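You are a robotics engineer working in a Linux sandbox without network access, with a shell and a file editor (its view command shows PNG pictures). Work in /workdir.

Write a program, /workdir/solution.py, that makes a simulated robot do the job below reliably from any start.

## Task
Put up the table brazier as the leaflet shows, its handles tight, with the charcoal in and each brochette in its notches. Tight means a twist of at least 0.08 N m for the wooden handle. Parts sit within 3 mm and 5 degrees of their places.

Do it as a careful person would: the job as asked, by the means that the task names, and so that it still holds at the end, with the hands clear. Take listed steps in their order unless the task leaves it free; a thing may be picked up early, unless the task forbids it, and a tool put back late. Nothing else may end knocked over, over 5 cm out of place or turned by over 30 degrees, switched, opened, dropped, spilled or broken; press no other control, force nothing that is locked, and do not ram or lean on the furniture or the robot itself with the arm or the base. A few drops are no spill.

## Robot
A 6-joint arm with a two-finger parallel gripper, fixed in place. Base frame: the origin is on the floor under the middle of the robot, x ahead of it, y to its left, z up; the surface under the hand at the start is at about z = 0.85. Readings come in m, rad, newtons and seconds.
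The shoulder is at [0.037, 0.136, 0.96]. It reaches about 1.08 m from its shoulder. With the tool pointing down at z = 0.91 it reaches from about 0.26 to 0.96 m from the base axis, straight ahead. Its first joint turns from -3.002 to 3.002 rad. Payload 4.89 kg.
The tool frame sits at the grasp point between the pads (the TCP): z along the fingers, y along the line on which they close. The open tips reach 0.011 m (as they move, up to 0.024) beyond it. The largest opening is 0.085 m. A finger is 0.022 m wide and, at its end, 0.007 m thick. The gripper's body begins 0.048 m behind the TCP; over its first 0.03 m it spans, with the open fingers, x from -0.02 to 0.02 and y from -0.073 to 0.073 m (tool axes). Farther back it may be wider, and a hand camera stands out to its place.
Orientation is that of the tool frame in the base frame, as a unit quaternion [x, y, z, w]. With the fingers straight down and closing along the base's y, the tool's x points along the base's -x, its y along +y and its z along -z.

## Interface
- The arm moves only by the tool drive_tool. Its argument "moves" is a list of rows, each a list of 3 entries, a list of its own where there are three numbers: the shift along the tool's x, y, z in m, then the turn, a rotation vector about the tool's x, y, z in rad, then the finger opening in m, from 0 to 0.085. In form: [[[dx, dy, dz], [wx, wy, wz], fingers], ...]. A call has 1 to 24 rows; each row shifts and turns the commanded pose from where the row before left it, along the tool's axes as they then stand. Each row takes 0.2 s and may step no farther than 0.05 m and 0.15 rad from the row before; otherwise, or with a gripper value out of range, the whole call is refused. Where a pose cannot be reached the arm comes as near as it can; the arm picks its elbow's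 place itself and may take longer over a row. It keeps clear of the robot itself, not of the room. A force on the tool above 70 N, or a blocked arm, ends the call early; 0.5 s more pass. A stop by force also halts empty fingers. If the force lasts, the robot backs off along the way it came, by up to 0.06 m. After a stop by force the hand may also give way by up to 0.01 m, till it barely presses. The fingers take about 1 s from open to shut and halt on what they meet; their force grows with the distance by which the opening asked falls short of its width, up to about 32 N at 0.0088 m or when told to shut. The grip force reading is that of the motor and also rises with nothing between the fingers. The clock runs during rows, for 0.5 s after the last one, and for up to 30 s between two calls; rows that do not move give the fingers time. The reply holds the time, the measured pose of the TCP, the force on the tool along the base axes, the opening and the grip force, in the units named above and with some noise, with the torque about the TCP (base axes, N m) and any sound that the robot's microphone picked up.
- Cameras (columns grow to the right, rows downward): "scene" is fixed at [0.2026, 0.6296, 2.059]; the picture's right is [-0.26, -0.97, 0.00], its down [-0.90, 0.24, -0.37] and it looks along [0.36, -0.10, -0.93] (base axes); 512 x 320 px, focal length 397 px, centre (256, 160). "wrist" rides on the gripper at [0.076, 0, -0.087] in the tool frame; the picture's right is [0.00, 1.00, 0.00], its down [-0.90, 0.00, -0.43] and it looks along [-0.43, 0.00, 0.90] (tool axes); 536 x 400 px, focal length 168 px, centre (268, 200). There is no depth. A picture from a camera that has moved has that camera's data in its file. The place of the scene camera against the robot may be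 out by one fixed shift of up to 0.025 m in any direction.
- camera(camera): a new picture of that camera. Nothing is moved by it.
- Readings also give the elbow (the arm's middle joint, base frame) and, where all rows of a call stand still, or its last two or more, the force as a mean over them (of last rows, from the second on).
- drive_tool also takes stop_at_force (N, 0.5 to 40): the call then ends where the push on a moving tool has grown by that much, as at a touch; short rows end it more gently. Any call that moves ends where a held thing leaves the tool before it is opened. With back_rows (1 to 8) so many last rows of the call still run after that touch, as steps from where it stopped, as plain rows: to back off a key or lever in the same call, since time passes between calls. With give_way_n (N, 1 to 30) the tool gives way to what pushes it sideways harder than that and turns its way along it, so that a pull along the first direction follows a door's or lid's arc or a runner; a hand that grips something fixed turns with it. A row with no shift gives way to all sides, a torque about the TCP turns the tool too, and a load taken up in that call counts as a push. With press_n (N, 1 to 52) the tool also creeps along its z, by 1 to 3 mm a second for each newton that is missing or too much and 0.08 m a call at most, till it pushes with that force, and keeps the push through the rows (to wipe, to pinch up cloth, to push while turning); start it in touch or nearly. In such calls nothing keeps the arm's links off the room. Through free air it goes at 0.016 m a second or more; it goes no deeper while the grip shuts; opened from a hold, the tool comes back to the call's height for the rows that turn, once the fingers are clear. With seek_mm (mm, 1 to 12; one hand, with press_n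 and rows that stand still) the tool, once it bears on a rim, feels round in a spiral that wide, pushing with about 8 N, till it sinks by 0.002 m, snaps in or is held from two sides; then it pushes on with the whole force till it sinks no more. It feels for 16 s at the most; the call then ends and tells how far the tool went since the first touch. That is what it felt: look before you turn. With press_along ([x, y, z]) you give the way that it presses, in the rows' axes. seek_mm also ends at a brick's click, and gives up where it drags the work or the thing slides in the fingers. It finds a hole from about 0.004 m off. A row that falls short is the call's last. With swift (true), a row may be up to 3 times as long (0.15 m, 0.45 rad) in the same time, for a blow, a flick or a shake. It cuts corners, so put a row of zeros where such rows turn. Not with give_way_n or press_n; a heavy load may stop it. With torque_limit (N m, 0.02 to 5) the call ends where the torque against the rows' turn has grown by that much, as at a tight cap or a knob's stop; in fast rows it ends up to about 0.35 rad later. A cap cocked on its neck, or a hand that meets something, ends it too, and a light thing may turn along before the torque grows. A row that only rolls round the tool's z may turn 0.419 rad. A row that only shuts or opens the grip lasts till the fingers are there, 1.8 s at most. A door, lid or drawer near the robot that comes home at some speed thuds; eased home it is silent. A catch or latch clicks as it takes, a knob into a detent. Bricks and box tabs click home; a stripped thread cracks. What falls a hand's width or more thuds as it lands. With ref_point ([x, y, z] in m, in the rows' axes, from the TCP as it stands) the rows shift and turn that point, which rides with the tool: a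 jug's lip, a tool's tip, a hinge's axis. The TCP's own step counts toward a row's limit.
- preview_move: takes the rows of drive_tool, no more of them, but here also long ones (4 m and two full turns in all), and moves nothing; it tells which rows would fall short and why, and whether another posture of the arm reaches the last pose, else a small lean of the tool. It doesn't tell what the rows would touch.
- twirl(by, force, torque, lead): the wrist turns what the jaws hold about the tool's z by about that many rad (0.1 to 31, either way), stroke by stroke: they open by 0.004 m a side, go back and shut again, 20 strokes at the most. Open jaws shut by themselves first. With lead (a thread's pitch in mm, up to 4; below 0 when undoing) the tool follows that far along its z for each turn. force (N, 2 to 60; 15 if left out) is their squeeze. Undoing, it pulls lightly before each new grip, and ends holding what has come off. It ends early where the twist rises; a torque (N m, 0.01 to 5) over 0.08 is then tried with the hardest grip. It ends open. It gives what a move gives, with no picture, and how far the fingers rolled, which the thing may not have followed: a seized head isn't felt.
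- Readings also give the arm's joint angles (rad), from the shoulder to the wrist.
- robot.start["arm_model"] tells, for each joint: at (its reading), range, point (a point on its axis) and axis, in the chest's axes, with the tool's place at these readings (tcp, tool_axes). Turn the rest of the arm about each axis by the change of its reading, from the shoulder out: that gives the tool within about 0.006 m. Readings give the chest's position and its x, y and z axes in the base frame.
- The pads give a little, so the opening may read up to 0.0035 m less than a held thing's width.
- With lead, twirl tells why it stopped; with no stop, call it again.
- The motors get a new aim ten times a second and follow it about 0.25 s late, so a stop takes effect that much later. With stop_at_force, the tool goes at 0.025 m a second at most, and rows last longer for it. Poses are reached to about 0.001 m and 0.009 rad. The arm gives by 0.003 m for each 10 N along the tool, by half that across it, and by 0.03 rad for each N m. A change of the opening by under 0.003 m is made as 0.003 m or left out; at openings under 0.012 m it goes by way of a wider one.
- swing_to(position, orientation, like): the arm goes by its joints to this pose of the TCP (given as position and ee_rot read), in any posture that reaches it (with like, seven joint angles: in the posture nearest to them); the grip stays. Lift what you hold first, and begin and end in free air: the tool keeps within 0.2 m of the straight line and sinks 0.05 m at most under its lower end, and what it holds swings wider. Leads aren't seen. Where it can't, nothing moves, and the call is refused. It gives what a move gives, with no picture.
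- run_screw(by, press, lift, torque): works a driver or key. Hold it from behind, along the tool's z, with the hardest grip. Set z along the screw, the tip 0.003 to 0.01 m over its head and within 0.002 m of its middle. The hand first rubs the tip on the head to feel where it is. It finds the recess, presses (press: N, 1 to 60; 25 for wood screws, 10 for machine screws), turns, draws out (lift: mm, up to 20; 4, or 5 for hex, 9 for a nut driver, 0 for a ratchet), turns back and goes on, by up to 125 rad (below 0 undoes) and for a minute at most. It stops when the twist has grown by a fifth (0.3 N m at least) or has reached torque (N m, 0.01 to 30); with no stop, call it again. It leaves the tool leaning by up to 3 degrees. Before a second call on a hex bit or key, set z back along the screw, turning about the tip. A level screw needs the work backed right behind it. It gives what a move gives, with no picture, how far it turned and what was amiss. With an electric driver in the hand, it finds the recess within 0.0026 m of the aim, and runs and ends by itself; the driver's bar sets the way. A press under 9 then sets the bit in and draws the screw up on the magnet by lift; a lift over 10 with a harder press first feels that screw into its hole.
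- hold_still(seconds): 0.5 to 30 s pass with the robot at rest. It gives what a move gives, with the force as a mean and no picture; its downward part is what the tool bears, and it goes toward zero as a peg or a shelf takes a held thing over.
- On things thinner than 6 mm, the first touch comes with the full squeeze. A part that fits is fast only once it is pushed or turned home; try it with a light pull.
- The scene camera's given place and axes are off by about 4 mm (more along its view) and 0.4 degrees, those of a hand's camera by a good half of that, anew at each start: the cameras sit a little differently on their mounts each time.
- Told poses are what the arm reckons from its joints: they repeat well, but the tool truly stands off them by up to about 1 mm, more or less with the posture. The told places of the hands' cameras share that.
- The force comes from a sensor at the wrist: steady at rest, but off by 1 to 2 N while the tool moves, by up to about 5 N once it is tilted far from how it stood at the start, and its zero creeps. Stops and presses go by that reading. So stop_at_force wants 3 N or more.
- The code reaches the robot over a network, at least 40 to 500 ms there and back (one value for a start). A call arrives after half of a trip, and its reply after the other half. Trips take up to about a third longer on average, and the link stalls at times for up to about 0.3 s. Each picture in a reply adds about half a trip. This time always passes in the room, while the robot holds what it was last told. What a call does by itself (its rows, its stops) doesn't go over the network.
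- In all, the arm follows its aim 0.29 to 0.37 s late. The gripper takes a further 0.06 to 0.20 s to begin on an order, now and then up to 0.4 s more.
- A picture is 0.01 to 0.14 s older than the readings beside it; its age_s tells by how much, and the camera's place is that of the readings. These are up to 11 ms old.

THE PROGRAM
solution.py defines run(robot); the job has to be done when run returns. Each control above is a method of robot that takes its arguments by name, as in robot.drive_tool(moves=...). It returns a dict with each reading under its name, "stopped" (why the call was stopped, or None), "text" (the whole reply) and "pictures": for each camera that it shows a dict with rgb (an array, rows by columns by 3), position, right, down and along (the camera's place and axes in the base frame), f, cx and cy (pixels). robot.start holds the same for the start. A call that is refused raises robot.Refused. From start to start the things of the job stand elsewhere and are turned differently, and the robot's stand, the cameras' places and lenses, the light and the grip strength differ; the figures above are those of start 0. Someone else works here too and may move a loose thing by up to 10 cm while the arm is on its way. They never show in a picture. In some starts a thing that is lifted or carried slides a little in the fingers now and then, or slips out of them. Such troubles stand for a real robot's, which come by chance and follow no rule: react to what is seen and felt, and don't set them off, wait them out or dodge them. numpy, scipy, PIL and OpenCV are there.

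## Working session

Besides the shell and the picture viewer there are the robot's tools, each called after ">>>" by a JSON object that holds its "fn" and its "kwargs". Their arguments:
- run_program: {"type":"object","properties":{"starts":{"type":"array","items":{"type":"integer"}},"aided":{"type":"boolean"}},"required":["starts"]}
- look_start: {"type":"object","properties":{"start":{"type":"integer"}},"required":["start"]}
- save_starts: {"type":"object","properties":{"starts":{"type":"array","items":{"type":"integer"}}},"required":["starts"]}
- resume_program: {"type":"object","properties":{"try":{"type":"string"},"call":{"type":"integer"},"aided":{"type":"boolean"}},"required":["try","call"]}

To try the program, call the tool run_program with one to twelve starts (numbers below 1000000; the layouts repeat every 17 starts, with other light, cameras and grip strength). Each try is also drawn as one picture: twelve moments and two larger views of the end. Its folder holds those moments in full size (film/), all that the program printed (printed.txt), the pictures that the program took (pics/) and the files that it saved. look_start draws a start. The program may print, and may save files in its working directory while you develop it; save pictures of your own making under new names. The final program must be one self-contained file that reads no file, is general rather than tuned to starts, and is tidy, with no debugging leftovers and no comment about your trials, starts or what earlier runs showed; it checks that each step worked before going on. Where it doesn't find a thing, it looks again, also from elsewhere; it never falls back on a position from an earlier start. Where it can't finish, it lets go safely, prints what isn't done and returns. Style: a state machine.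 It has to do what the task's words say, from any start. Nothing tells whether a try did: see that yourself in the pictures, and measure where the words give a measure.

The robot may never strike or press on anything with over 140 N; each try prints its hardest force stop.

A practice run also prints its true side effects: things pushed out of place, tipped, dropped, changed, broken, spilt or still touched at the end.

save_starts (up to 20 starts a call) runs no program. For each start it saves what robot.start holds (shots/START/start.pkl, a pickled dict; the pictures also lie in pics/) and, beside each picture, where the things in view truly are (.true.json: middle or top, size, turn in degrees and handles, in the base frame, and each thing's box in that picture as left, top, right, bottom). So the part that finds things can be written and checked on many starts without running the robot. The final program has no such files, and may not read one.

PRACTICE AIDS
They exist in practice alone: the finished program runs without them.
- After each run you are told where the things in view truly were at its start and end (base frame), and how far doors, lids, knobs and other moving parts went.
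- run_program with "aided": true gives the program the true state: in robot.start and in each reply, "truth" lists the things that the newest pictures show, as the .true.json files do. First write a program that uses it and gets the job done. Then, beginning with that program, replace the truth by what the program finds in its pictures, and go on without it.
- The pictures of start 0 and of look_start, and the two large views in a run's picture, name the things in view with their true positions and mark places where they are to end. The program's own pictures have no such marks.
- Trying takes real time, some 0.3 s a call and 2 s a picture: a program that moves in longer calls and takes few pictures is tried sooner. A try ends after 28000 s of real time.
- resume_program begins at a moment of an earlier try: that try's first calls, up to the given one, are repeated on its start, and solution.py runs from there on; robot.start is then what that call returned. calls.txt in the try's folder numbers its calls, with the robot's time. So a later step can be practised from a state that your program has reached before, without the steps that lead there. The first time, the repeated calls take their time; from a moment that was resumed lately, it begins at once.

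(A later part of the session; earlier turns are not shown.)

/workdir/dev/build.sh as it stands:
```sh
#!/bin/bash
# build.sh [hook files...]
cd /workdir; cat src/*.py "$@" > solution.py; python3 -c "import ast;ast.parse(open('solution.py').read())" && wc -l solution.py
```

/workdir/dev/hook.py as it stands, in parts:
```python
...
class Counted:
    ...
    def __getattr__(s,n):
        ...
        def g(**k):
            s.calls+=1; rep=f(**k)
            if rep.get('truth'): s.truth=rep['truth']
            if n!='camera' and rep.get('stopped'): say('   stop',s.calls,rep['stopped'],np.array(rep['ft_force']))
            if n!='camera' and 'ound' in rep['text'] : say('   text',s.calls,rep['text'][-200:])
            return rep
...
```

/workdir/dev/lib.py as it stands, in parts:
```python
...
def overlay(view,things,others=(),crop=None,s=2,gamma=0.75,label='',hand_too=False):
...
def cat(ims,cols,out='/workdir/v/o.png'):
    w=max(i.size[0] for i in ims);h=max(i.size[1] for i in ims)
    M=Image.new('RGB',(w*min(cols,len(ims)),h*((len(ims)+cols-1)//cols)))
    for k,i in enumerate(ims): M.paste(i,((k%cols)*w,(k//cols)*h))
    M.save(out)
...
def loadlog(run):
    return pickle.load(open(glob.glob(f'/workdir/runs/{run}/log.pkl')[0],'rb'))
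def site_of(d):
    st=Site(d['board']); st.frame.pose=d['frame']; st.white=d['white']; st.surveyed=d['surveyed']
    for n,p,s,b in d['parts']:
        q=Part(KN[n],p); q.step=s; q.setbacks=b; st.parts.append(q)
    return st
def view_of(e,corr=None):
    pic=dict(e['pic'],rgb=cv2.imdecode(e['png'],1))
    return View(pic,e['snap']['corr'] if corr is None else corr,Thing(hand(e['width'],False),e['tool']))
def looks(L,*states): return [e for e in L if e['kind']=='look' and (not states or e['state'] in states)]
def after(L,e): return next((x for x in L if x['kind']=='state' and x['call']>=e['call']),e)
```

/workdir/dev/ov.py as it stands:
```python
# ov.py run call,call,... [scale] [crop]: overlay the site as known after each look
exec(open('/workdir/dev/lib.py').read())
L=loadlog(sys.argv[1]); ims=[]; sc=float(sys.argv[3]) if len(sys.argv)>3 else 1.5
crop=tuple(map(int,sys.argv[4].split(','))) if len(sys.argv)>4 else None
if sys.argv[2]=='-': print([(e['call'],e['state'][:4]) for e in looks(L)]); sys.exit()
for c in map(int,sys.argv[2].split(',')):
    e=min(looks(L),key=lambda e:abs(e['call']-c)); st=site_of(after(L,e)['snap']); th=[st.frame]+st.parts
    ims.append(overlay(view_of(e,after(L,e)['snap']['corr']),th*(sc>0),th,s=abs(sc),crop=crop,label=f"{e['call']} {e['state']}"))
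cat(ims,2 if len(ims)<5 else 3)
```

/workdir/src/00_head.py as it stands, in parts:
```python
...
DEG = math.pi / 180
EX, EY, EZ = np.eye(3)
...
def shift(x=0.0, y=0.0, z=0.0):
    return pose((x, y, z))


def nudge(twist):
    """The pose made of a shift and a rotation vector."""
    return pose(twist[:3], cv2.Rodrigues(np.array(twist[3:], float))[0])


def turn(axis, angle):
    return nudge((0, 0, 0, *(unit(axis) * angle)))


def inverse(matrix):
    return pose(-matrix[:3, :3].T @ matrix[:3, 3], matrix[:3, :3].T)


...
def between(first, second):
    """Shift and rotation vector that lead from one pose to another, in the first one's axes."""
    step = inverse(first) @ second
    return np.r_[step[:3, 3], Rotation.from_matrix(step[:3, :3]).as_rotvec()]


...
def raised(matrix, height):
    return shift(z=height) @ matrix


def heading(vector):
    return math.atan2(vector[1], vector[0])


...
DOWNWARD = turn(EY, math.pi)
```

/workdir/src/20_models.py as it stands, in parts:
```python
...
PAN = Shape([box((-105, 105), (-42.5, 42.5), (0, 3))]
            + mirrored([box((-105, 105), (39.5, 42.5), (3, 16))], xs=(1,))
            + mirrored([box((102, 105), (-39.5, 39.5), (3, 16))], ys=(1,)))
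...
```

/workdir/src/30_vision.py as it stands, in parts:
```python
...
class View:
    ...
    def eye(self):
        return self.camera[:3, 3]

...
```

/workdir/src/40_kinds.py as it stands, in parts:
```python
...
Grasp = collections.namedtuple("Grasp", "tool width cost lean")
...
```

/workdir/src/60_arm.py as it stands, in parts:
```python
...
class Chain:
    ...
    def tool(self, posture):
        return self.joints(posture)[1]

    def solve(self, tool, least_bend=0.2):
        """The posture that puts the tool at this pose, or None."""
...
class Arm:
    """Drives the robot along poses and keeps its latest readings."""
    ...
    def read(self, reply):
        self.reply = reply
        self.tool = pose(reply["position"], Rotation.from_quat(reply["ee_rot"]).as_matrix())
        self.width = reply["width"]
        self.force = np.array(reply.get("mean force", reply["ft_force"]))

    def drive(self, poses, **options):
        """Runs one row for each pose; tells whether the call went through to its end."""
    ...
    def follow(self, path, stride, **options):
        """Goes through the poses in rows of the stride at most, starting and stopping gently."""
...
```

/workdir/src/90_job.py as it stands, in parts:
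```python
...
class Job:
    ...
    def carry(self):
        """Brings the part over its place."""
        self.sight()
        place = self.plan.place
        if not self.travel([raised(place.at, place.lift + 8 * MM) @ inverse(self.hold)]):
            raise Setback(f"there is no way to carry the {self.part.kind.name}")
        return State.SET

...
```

```bash
cd /workdir && sed -i "s/say('   stop',s.calls,rep\['stopped'\],/say('   stop',s.calls,rep['stopped'][:60],/" dev/hook.py; cut -c1-170 runs/011_start*/verbose.txt; python3 dev/ov.py 011_start0 -
```

```text
   stop 17 stopped in row 10: the force on the tool changed by as much as was asked; the commanded pose now lies on the row's line, as far along as the tool got [ 0.4 -0.
survey 39 [] [640.8 365.5 891. ] t 94
44 step 0 ash pan [-60.6 456.    7.8] tilt 0 merit 0.86 plan 2.0 lean 20 final 1 t 113
   held 51 [-0.5 -0.   0. ] [-0.2 -0.2  0. ] sup 0.84 w 2.9 F [ 0.2 -0.5 -0.5] off [-61.2 455.6 -17.1]
   held 54 [-0.4 -0.7 -0.7] [ 0.2 -0.3 -0.2] sup 0.86 w 3.1 F [-0.4  0.4 -1.4] off [ 0.4  0.6 59.4]
   drift [0.1 0.3 0.1]
   stop 56 stopped in row 16: the force on the tool changed by as much as was asked; the commanded pose now lies on the row's line, as far along as the tool got [-0.6  0.
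   held 57 [-3.1  0.2 -4.2] [ 0.6 10.7 -0. ] sup 0.73 w 2.9 F [-0.6  0.2 -1.1] off [ 1.3  4.6 16.9]
   drift [-0.   0.4 -0. ]
   held 62 [-1.   0.   2.4] [-0.4  1.8 -0.2] sup 0.69 w 3.1 F [ 0.1  0.  -1.1] off [0.7 0.5 1.4]
   drift [ 0.1 -0.2 -0. ]
   held 67 [ 0.9  0.2 -0.2] [-0.2 -1.2  0.1] sup 0.80 w 2.9 F [0.2 0.5 0. ] off [ 0.8  0.2 -1.1]
   drift [ 0.2  0.  -0.1]
!! 73 CHECK the ash pan is off its place by 2.7 mm and 2.4 degrees
   stop 17 stopped in row 9: the force on the tool changed by as much as was asked; the commanded pose now lies on the row's line, as far along as the tool got [0.7 0.4 0
survey 39 [] [591.3 464.8 892.5] t 95
44 step 0 ash pan [-60.3 446.1   7.7] tilt 1 merit 0.79 plan 6.9 lean 30 final 0 t 116
   held 51 [ 1.8  0.8 -5.8] [-0.6  2.3 -1. ] sup 0.53 w 3.6 F [-0.5 -0.5 -2.6] off [229.6  -1.5  19.1]
   held 54 [ 0.3  0.5 -3.7] [-0.2 -0.3 -0.9] sup 0.44 w 4.0 F [-0.4  1.7 -0.8] off [-0.9 -0.3 16.3]
   held 58 [-0.   0.2  1.2] [1.7 4.6 1.5] sup 0.75 w 3.2 F [0.6 1.5 0.2] off [-6.6 -0.6 -3.1]
   held 63 [ 0.1  0.  -1.9] [0.5 3.4 0.1] sup 0.70 w 3.2 F [-0.6  0.6  0.6] off [-4.  -0.8 -5.3]
   held 68 [-0.7  0.3  0.2] [ 0.5  1.1 -0.2] sup 0.68 w 3.2 F [-0.8  1.8 -0.7] off [-0.7 -0.2 -4.1]
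   held 73 [-0.8  0.3 -0.1] [ 0.2  0.9 -0.1] sup 0.66 w 3.2 F [-0.7  1.1 -0.9] off [-0.8 -0.  -4. ]
!! 74 SET the ash pan does not go into its place
[(3, 'LOCA'), (5, 'LOCA'), (7, 'CALI'), (9, 'CALI'), (11, 'CALI'), (13, 'CALI'), (21, 'SURV'), (23, 'SURV'), (25, 'SURV'), (27, 'SURV'), (29, 'SURV'), (31, 'SURV'), (33, 'SURV'), (35, 'SURV'), (37, 'SURV'), (39, 'SURV'), (42, 'EXAM'), (44, 'EXAM'), (47, 'PICK'), (51, 'CARR'), (54, 'SET'), (57, 'SET'), (62, 'SET'), (67, 'SET'), (71, 'CHEC'), (73, 'CHEC')]
```

```bash
cd /workdir && cat > dev/ov.py <<'E'
# ov.py run call,call,... [scale] [crop]: overlay the site as known after each look
exec(open('/workdir/dev/lib.py').read())
L=loadlog(sys.argv[1]); ims=[]; sc=float(sys.argv[3]) if len(sys.argv)>3 else 1.5
crop=tuple(map(int,sys.argv[4].split(','))) if len(sys.argv)>4 else None
if sys.argv[2]=='-': print([(e['call'],e['state'][:4]) for e in looks(L)]); sys.exit()
for c in map(int,sys.argv[2].split(',')):
    e=min(looks(L),key=lambda e:abs(e['call']-c)); nx=after(L,e)['snap']
    if e['snap']['hold'] is not None:
        nx=next((x for x in L if x['call']>e['call'] or (x['call']==e['call'] and x is not e)),e)['snap']
    st=site_of(nx); th=[st.frame]+st.parts
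    if e['snap']['hold'] is not None and nx['hold'] is not None: st.parts[nx['part']].pose=e['tool']@nx['hold']
    if e['state']=='PICK': st=site_of(e['snap']); th=[st.frame]+st.parts
    ims.append(overlay(view_of(e,nx['corr']),th*(sc>0),th,s=abs(sc),crop=crop,label=f"{e['call']} {e['state']}"))
cat(ims,2 if len(ims)<5 else 3)
E
python3 dev/ov.py 011_start0 47,54,57,62,67,71 1.2; cp v/o.png v/o1.png;  python3 dev/ov.py 011_start8 47,51,54,58 1.4
```

```text
(no output)
```

View /workdir/v/o1.png

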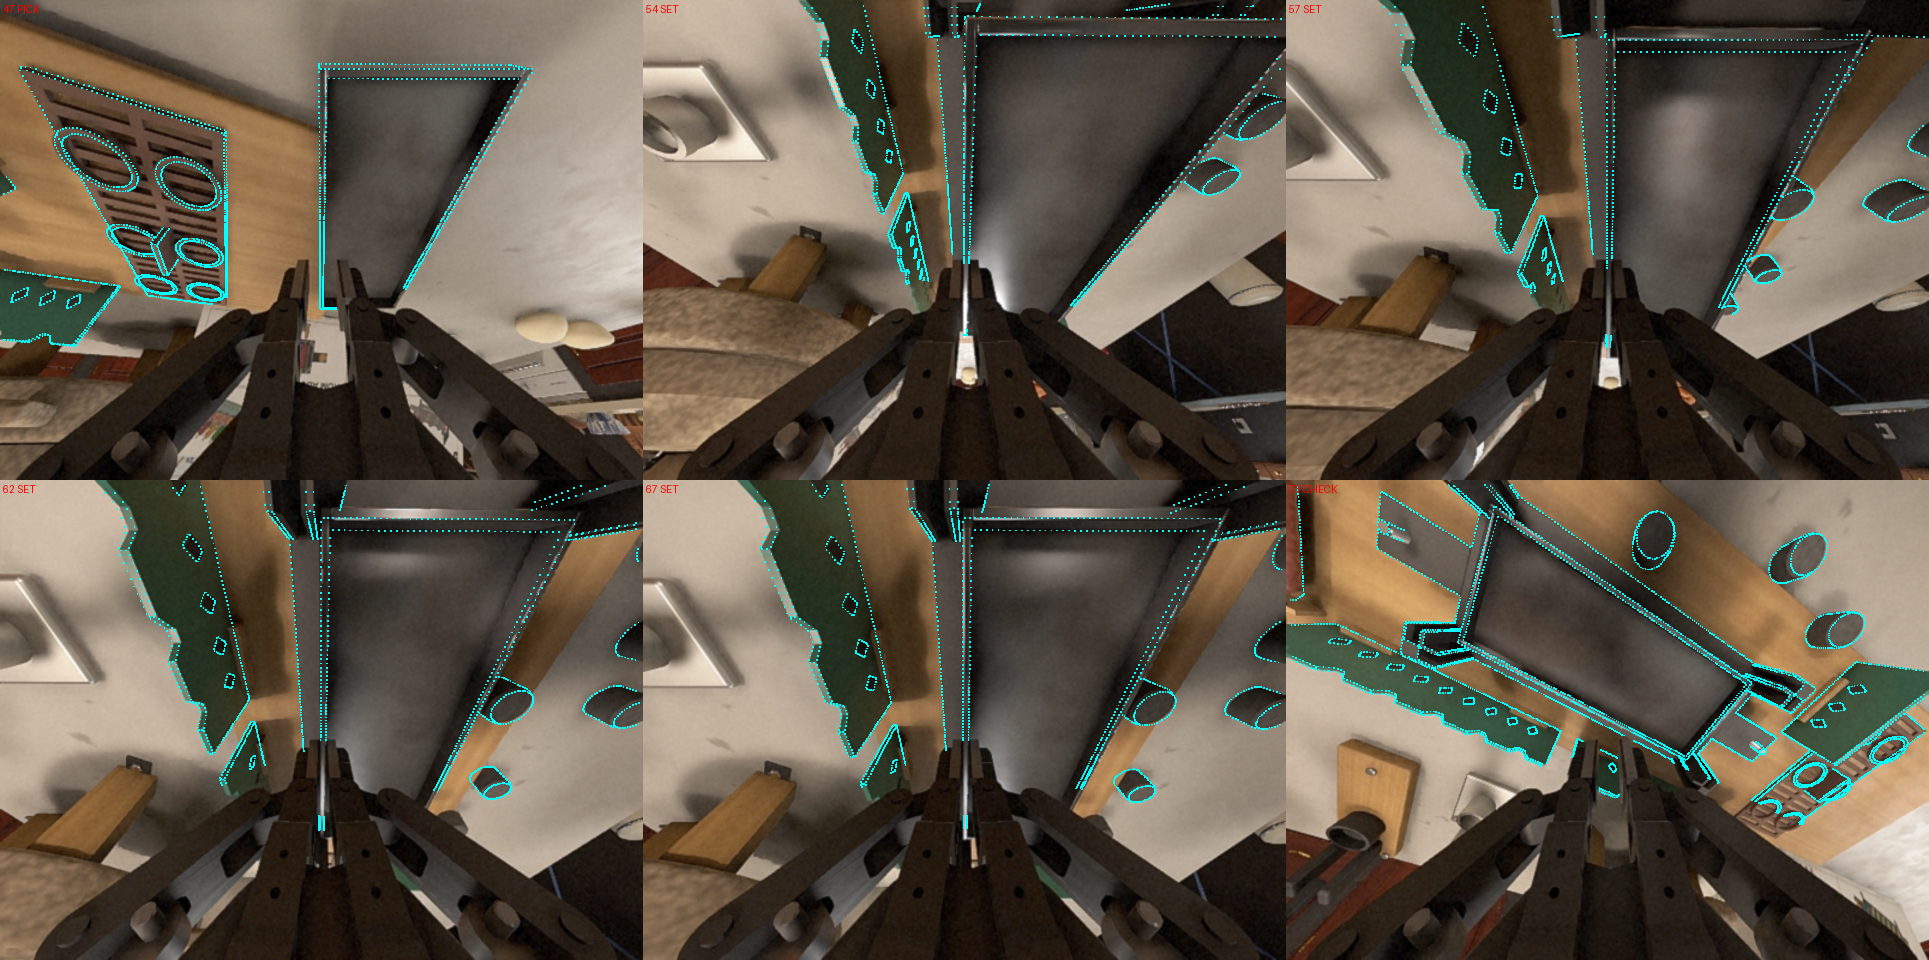

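View /workdir/v/o.png

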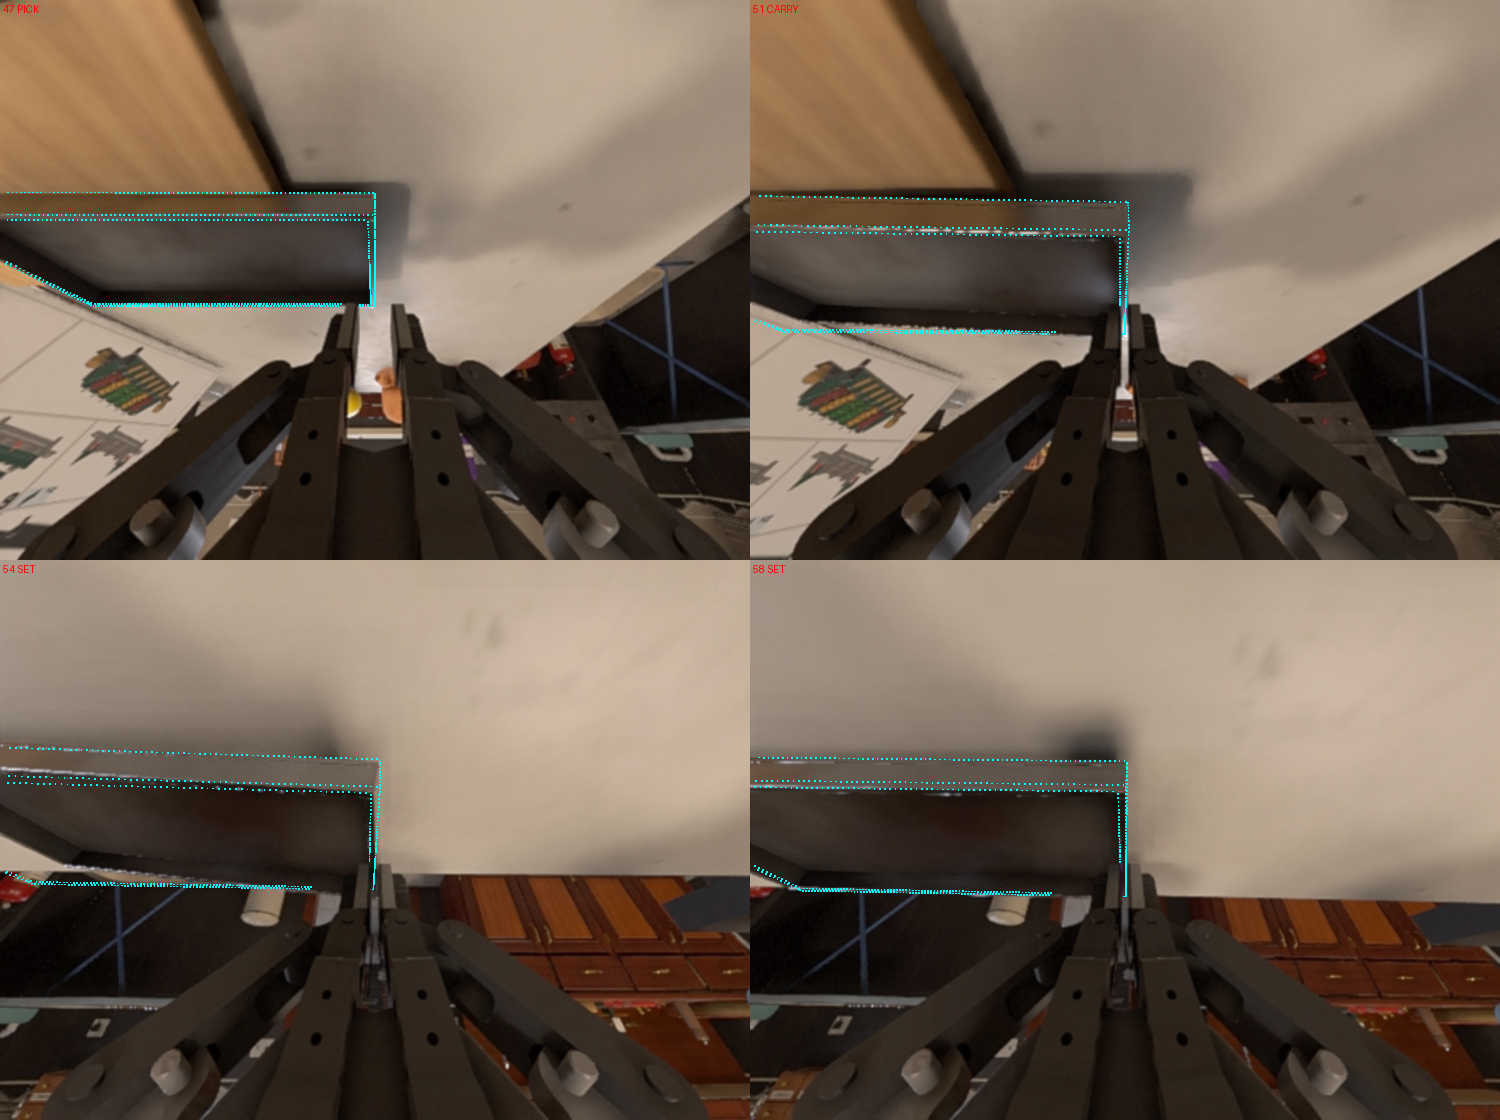

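```bash
cd /workdir && python3 - <<'E'
exec(open('/workdir/dev/lib.py').read())
np.set_printoptions(precision=2)
L=loadlog('011_start0')
for e in looks(L,'PICK','CARRY','SET','CHECK'):
    a=e['snap']['aim']; t=e['tool']; d=Rotation.from_matrix(t[:3,:3]@a[:3,:3].T).as_rotvec()
    tr=[x for x in e['truth'] if x['name']=='ash pan']
    est=None
    if e['snap']['hold'] is not None:
        P=t@inverse(Grasp(*e['snap']['plan'][1]).tool); est=(carry(P,PAN.middle)*1e3,np.round(heading(P[:3,0])/DEG,2))
    print(e['call'],(t[:3,3]-a[:3,3])*1e3,d*1e3,[(x['centre'],x['yaw'],x['tilt']) for x in tr],est)
print(L[-1]['snap']['frame'])
E
sed -n 50,60p runs/011_start0/calls.txt | cut -c1-200; python3 dev/ov.py 011_start0 54,67 -3.3 200,0,500,280
```

```text
47 [ 0.48  0.46 -0.1 ] [ 3.01 -5.3  -0.37] [([0.581, 0.821, 0.87], -162.0, 0)] None
51 [ 0.7  -0.09 -0.36] [ 2.69 -2.91 -0.39] [([0.581, 0.82, 0.884], -162.0, 1)] (array([580.02, 821.35, 882.18]), np.float64(-161.69))
54 [ 1.09  0.51 -0.81] [-0.68 -3.79 -6.74] [([0.643, 0.366, 0.96], -91.0, 1)] (array([641.93, 366.77, 959.31]), np.float64(-90.25))
57 [0. 0. 0.] [0. 0. 0.] [([0.644, 0.366, 0.921], -90.0, 11)] (array([643.01, 366.82, 920.58]), np.float64(-89.8))
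62 [0.58 0.75 0.59] [-7.48  2.37  0.91] [([0.643, 0.364, 0.904], -90.0, 2)] (array([642.15, 364.1 , 903.69]), np.float64(-89.91))
67 [0.5  0.2  0.11] [-2.15  4.87 -0.39] [([0.643, 0.363, 0.902], -90.0, 1)] (array([641.95, 363.66, 901.38]), np.float64(-89.78))
71 [ 0.31 -0.06 -0.38] [-7.87  6.18 -1.62] [([0.643, 0.363, 0.9], -90.0, 0)] None
73 [-0.11  0.39 -0.3 ] [-3.93  1.73 -0.76] [([0.643, 0.363, 0.9], -90.0, 0)] None
[[ 1.   -0.    0.    0.64]
 [ 0.    1.    0.    0.37]
 [-0.   -0.    1.    0.89]
 [ 0.    0.    0.    1.  ]]
50 132.4 s drive_tool
51 132.5 s camera
52 137.0 s drive_tool
53 140.0 s drive_tool
54 140.0 s camera
55 142.4 s drive_tool
56 146.1 s drive_tool
57 146.2 s camera
58 149.3 s drive_tool
59 152.1 s drive_tool
60 156.8 s drive_tool
```

View /workdir/v/o.png

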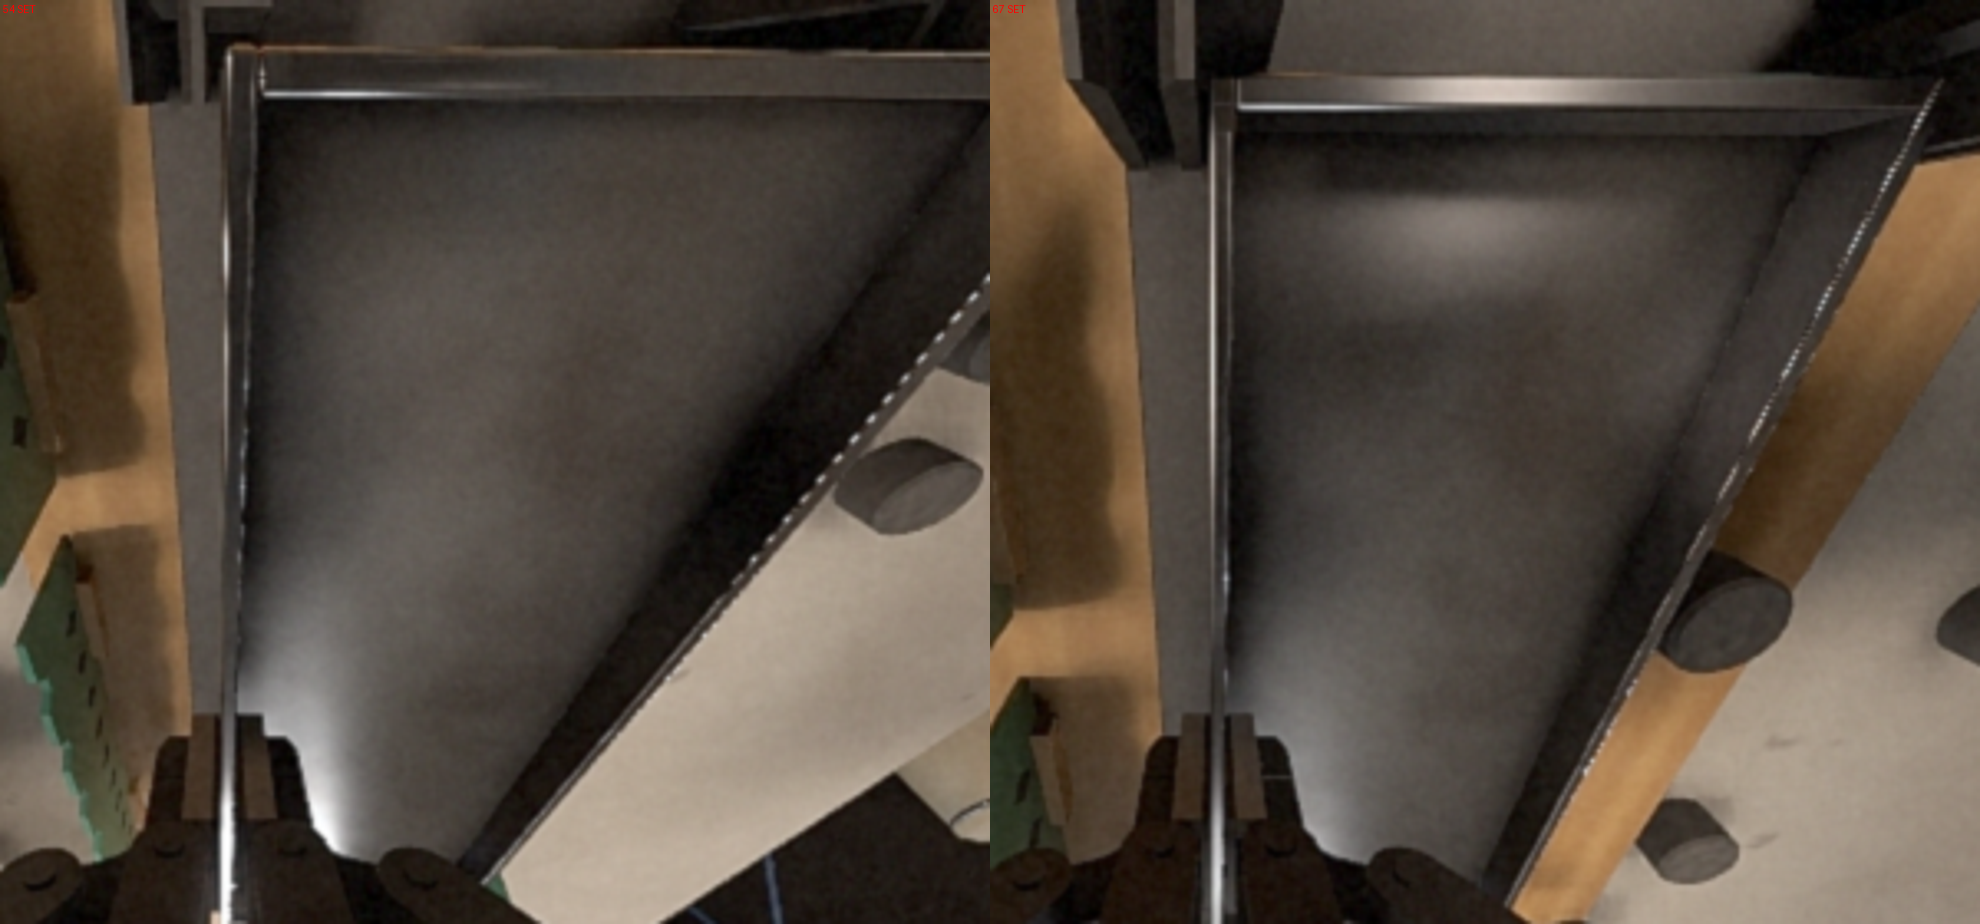

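```bash
cd /workdir && cat > dev/e7.py <<'E'

np.set_printoptions(precision=1,suppress=True,linewidth=170)
def run(robot):
    arm=Arm(robot); ch=arm.chain; out=[]
    def err(tag,goal):
        q=ch.solve(arm.tool,0.02); a=ch.solve(arm.aim,0.02)
        out.append('%-8s pos %s rot %s  q-aim %s'%(tag,(arm.tool[:3,3]-goal[:3,3])*1e3,Rotation.from_matrix(arm.tool[:3,:3]@goal[:3,:3].T).as_rotvec()*1e3,(q-a)*1e3))
    for goal in (shift(0.62,0.36,1.10)@turn(EZ,1.57)@DOWNWARD,shift(0.5,0.2,1.08)@DOWNWARD):
        arm.follow([goal],0.04); err('arrive',goal)
        arm.read(robot.hold_still(seconds=1)); err('1s',goal)
        arm.read(robot.hold_still(seconds=3)); err('4s',goal)
        for k in range(4):
            arm.drive([arm.aim@nudge(between(arm.tool,goal))]); err('trim',goal)
        for k in range(4):
            goal=raised(goal,-0.008); arm.follow([raised(arm.aim,-0.008)],0.003); err('down',goal)
        for k in range(3):
            d=between(arm.tool,goal); goal=raised(goal,-0.008); arm.follow([raised(arm.aim@nudge(d),-0.008)],0.003); err('dn+trim',goal)
    open('verbose.txt','w').write('\n'.join(out)+'\n')
E
dev/build.sh dev/e7.py
```

```text
1629 solution.py
```

>>> {"fn": "run_program", "kwargs": {"starts": [0], "aided": true}}

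```text
start 0: the program ran to its end; ended at 56 s after 28 calls; force stops 0; side effects: none; picture: runs/012_start0/film.png
truly, at the start (base frame, m): brazier frame middle [0.642, 0.365, 0.898], turned -90.0 degrees; ash pan middle [0.581, 0.821, 0.87], turned -162.0 degrees; fire grate middle [0.642, 0.665, 0.873], turned 0.0 degrees; charcoal briquette middle [0.528, 0.518, 0.872], turned 165.0 degrees; charcoal briquette middle [0.504, 0.455, 0.86], turned -61.0 degrees; charcoal briquette middle [0.462, 0.309, 0.86], turned 17.0 degrees; charcoal briquette middle [0.494, 0.256, 0.86], turned -150.0 degrees; charcoal briquette middle [0.557, 0.348, 0.872], turned 170.0 degrees; charcoal briquette middle [0.447, 0.36, 0.86], turned 160.0 degrees; end plate middle [0.574, 0.572, 0.892], turned 0.0 degrees; notched side middle [0.743, 0.485, 0.892], turned -90.0 degrees; end plate middle [0.574, 0.156, 0.892], turned 0.0 degrees; notched side middle [0.743, 0.245, 0.892], turned -90.0 degrees; kefta brochette middle [0.665, 0.113, 0.878], turned -90.0 degrees; chicken brochette middle [0.665, 0.035, 0.878], turned -90.0 degrees; pepper brochette middle [0.665, -0.043, 0.878], turned -90.0 degrees
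truly, at the end (base frame, m): brazier frame middle [0.642, 0.365, 0.898], turned -90.0 degrees; ash pan middle [0.581, 0.821, 0.87], turned -162.0 degrees; fire grate middle [0.642, 0.665, 0.873], turned 0.0 degrees; charcoal briquette middle [0.528, 0.518, 0.872], turned 165.0 degrees; charcoal briquette middle [0.504, 0.455, 0.86], turned -61.0 degrees; charcoal briquette middle [0.462, 0.309, 0.86], turned 17.0 degrees; charcoal briquette middle [0.494, 0.256, 0.86], turned -150.0 degrees; charcoal briquette middle [0.557, 0.348, 0.872], turned 170.0 degrees; charcoal briquette middle [0.447, 0.36, 0.86], turned 160.0 degrees; end plate middle [0.574, 0.572, 0.892], turned 0.0 degrees; notched side middle [0.743, 0.485, 0.892], turned -90.0 degrees; end plate middle [0.574, 0.156, 0.892], turned 0.0 degrees; notched side middle [0.743, 0.245, 0.892], turned -90.0 degrees; kefta brochette middle [0.665, 0.113, 0.878], turned -90.0 degrees; chicken brochette middle [0.665, 0.035, 0.878], turned -90.0 degrees; pepper brochette middle [0.665, -0.043, 0.878], turned -90.0 degrees
```

```bash
cd /workdir && cat runs/012_start0/verbose.txt
```

```text
arrive   pos [-0.5  0.5  0.8] rot [0.  2.8 2.2]  q-aim [ 0.6  1.  -4.1  2.6  1.   1.6]
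1s       pos [-0.6  0.5  0.8] rot [0.  2.8 0.8]  q-aim [ 0.7  0.8 -3.8  2.6  1.   0.1]
4s       pos [-0.6  0.5  0.7] rot [0.  2.8 0.8]  q-aim [ 0.7  0.8 -3.6  2.6  1.   0.1]
trim     pos [ 0.5  0.3 -0.4] rot [0.  2.8 0.8]  q-aim [ 0.4  3.8 -7.4  5.3  2.   1.1]
trim     pos [-0.5 -0.8  0.4] rot [-2.8 -5.7  0.8]  q-aim [ 1.3 -0.4 -1.5  1.  -2.6  1.1]
trim     pos [-0.2  0.2 -0.5] rot [9.9 1.4 0.8]  q-aim [-1.9 -3.1  4.2 -1.2  7.1  5.1]
trim     pos [ 0.6 -0.2  0.7] rot [-2.8 -2.8  0.8]  q-aim [-1.2 -2.7  2.2 -2.9  3.4  5.2]
down     pos [0.3 0.1 0.3] rot [-2.8 -5.7  0.8]  q-aim [-0.2 -4.3  6.2 -5.5  2.4  4.2]
down     pos [ 0.2 -0.1  0.8] rot [-2.8 -5.7  0.8]  q-aim [-0.4 -4.8  5.7 -5.5  2.4  4.4]
down     pos [ 0.4 -0.2  0.8] rot [-2.8 -5.7  0.8]  q-aim [-0.7 -4.5  5.2 -5.5  2.4  4.7]
down     pos [ 0.4 -0.1  0.8] rot [-2.8 -5.7  0.8]  q-aim [-0.5 -4.4  5.  -5.5  2.4  4.5]
dn+trim  pos [-0.5  0.1  0.1] rot [-1.4  4.2  0.8]  q-aim [-0.2 -2.8  1.5 -1.   2.6  5. ]
dn+trim  pos [ 0.5 -0.5 -0.4] rot [-1.4  4.2  0.8]  q-aim [-1.3  0.1 -2.8  3.4  2.8  6.8]
dn+trim  pos [ 0.   0.7 -0.2] rot [-4.2 -4.2 -7.7]  q-aim [ 1.8  0.4 -2.1  1.1 -2.6 -3.9]
arrive   pos [-0.8 -0.1  0.1] rot [ 6. -2.  2.]  q-aim [-2.9 -4.4  4.6 -2.8  5.7  4.9]
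1s       pos [-0.8  0.   0.1] rot [ 4. -2.  2.]  q-aim [-1.7 -3.8  4.  -2.6  3.7  3.7]
4s       pos [-0.8  0.   0.1] rot [ 4. -2.  2.]  q-aim [-1.7 -3.8  4.  -2.6  3.7  3.7]
trim     pos [ 0.3 -0.3  0.2] rot [-6.  0.  2.]  q-aim [ 0.7 -2.1  1.6 -1.7 -2.3  3.3]
trim     pos [ 0.4 -0.3  0.2] rot [ 4. -2. -8.]  q-aim [-2.  -3.5  3.1 -4.2  1.4 -2. ]
trim     pos [-0.6 -0.1  0.1] rot [ 4. -2.  2.]  q-aim [-3.9 -7.   6.8 -6.8  5.1  1.9]
trim     pos [ 0.4  0.8 -0.6] rot [-2.  8.  2.]  q-aim [-1.9 -0.5  0.1  1.4  4.2  1.9]
down     pos [ 0.3  0.8 -0.1] rot [-2.  8.  2.]  q-aim [-1.9 -1.  -0.8  1.4  4.2  1.9]
down     pos [ 0.   0.6 -0.8] rot [-2.  8.  2.]  q-aim [-2.2 -1.5  1.6  1.4  4.2  2.2]
down     pos [ 0.4  0.8 -0.7] rot [-2.  8.  2.]  q-aim [-1.9 -0.5  0.3  1.4  4.2  1.9]
down     pos [ 0.2  0.7 -0.7] rot [-2.  8.  2.]  q-aim [-2.  -1.   0.9  1.4  4.2  2.1]
dn+trim  pos [ 0.1  0.  -0.1] rot [-6.  0.  2.]  q-aim [ 1.   0.7 -0.7  2.3 -1.7  1. ]
dn+trim  pos [0.1 0.2 0.2] rot [ 4. -2.  2.]  q-aim [-0.5 -0.9  1.  -0.3  2.   4.5]
dn+trim  pos [-0.2  0.1 -0.1] rot [ 4. -2.  2.]  q-aim [-2.2 -3.1  4.  -2.8  5.6  8.1]
```

```bash
cd /workdir && cat > dev/e7.py <<'E'

np.set_printoptions(precision=1,suppress=True,linewidth=170)
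def run(robot):
    arm=Arm(robot); out=[]; rng=np.random.default_rng(0)
    def err(goal): return between(goal,arm.tool)*1e3
    goal=shift(0.58,0.3,1.10)@turn(EZ,0.5)@DOWNWARD
    arm.follow([goal],0.04); out.append(str(err(goal))+str(arm.reply['ee_rot'])+str(arm.reply['joint angles']))
    out.append(str({k:v for k,v in robot.camera(camera='wrist')['pictures']['wrist'].items() if k!='rgb'}))
    for ax,st in ((0,.0003),(2,.0003),(3,.003),(4,.003),(5,.003)):
        seq=[]
        for k in range(7):
            arm.drive([arm.aim@nudge(np.eye(6)[ax]*st)]); seq.append(err(goal))
        seq=np.array(seq); out.append('ax%d %s  others max %s'%(ax,seq[:,ax],np.ptp(seq,axis=0)))
        arm.drive([goal]); out.append('   back '+str(err(goal)))
    for size in (1,2):
        for k in range(5):
            off=np.r_[rng.choice((-1,1),3)*.002,rng.choice((-1,1),3)*.02]*size
            arm.drive([goal@nudge(off),goal@nudge(off),goal]); out.append('return %d %s %s'%(size,np.sign(off),err(goal)))
    open('verbose.txt','w').write('\n'.join(out)+'\n')
E
dev/build.sh dev/e7.py
```

```text
1630 solution.py
```

>>> {"fn": "run_program", "kwargs": {"starts": [0], "aided": true}}

```text
start 0: the program ran to its end; ended at 54 s after 52 calls; force stops 0; side effects: none; picture: runs/013_start0/film.png
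truly, at the start (base frame, m): brazier frame middle [0.642, 0.365, 0.898], turned -90.0 degrees; ash pan middle [0.581, 0.821, 0.87], turned -162.0 degrees; fire grate middle [0.642, 0.665, 0.873], turned 0.0 degrees; charcoal briquette middle [0.528, 0.518, 0.872], turned 165.0 degrees; charcoal briquette middle [0.504, 0.455, 0.86], turned -61.0 degrees; charcoal briquette middle [0.462, 0.309, 0.86], turned 17.0 degrees; charcoal briquette middle [0.494, 0.256, 0.86], turned -150.0 degrees; charcoal briquette middle [0.557, 0.348, 0.872], turned 170.0 degrees; charcoal briquette middle [0.447, 0.36, 0.86], turned 160.0 degrees; end plate middle [0.574, 0.572, 0.892], turned 0.0 degrees; notched side middle [0.743, 0.485, 0.892], turned -90.0 degrees; end plate middle [0.574, 0.156, 0.892], turned 0.0 degrees; notched side middle [0.743, 0.245, 0.892], turned -90.0 degrees; kefta brochette middle [0.665, 0.113, 0.878], turned -90.0 degrees; chicken brochette middle [0.665, 0.035, 0.878], turned -90.0 degrees; pepper brochette middle [0.665, -0.043, 0.878], turned -90.0 degrees
truly, at the end (base frame, m): brazier frame middle [0.642, 0.365, 0.898], turned -90.0 degrees; ash pan middle [0.581, 0.821, 0.87], turned -162.0 degrees; fire grate middle [0.642, 0.665, 0.873], turned 0.0 degrees; charcoal briquette middle [0.528, 0.518, 0.872], turned 165.0 degrees; charcoal briquette middle [0.504, 0.455, 0.86], turned -61.0 degrees; charcoal briquette middle [0.462, 0.309, 0.86], turned 17.0 degrees; charcoal briquette middle [0.494, 0.256, 0.86], turned -150.0 degrees; charcoal briquette middle [0.557, 0.348, 0.872], turned 170.0 degrees; charcoal briquette middle [0.447, 0.36, 0.86], turned 160.0 degrees; end plate middle [0.574, 0.572, 0.892], turned 0.0 degrees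; notched side middle [0.743, 0.485, 0.892], turned -90.0 degrees; end plate middle [0.574, 0.156, 0.892], turned 0.0 degrees; notched side middle [0.743, 0.245, 0.892], turned -90.0 degrees; kefta brochette middle [0.665, 0.113, 0.878], turned -90.0 degrees; chicken brochette middle [0.665, 0.035, 0.878], turned -90.0 degrees; pepper brochette middle [0.665, -0.043, 0.878], turned -90.0 degrees
```

```bash
cd /workdir && cat runs/013_start0/verbose.txt
```

```text
[-0.2  0.2  0.   5.8  1.5  2.8][-0.246, 0.969, -0.003, 0.0][0.3, 0.225, 0.0, 1.428, 1.653, 1.576, -0.195]
{'position': array([0.5, 0.3, 1.2]), 'right': array([-0.5,  0.9, -0. ]), 'down': array([0.8, 0.4, 0.4]), 'along': array([ 0.4,  0.2, -0.9]), 'f': 168.0, 'cx': 268.0, 'cy': 200.0, 'age_s': 0.026}
ax0 [-0.1  0.5  1.2  1.2  1.2  1.2  1.9]  others max [2.  0.6 0.1 0.  0.  0. ]
   back [-0.4  0.1 -0.2  6.3 -0.5  4.7]
ax2 [ 0.  -0.1  1.   0.9  0.9  2.1  2.1]  others max [0.3 0.2 2.2 0.  0.  0. ]
   back [-0.2 -0.  -0.1  6.3 -0.5  4.7]
ax3 [ 6.3  6.3  6.3  6.3 14.5 12.6 22.8]  others max [ 0.1  0.4  0.1 16.5  0.5  7.8]
   back [-0.2 -0.1 -0.1 -1.9 -0.5 -3. ]
ax4 [-0.5 -0.5  8.2  6.3  6.3 20.9 20.9]  others max [ 0.1  0.1  0.2  2.8 21.3  0. ]
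   back [-0.   0.1 -0.1 -2.4  1.4 -3. ]
ax5 [-3.   5.2  5.2  5.2 15.4 15.4 15.4]  others max [ 0.   0.   0.   0.   0.  18.4]
   back [ 0.   0.1 -0.3 -1.9 -0.5 -3. ]
return 1 [ 1.  1.  1. -1. -1. -1.] [ 0.1  0.   0.  -0.   0.  -1.1]
return 1 [-1. -1. -1.  1.  1.  1.] [ 0.1  0.6  0.3 -1.9 -0.5 -3. ]
return 1 [1. 1. 1. 1. 1. 1.] [-0.2  0.1 -0.3 -1.4 -2.4 -3. ]
return 1 [ 1.  1. -1.  1.  1. -1.] [-0.1  0.3 -0.1 -1.4 -2.4 -3. ]
return 1 [-1.  1.  1. -1.  1.  1.] [ 0.   0.4 -0.2  0.5 -1.9 -3. ]
return 2 [ 1. -1. -1.  1. -1.  1.] [ 0.4  0.1 -0.7 -0.9 -4.4 -1.1]
return 2 [-1. -1. -1. -1. -1. -1.] [-0.7 -0.  -0.6  0.5 -1.9 -3. ]
return 2 [-1. -1. -1.  1.  1.  1.] [ 0.2  0.7  0.1 -1.4 -2.4 -3. ]
return 2 [-1.  1.  1. -1. -1.  1.] [-0.3 -0.1 -0.7  0.5 -1.9 -3. ]
return 2 [ 1.  1. -1.  1.  1.  1.] [-0.3  0.2 -0.7  0.   0.   0.8]
```

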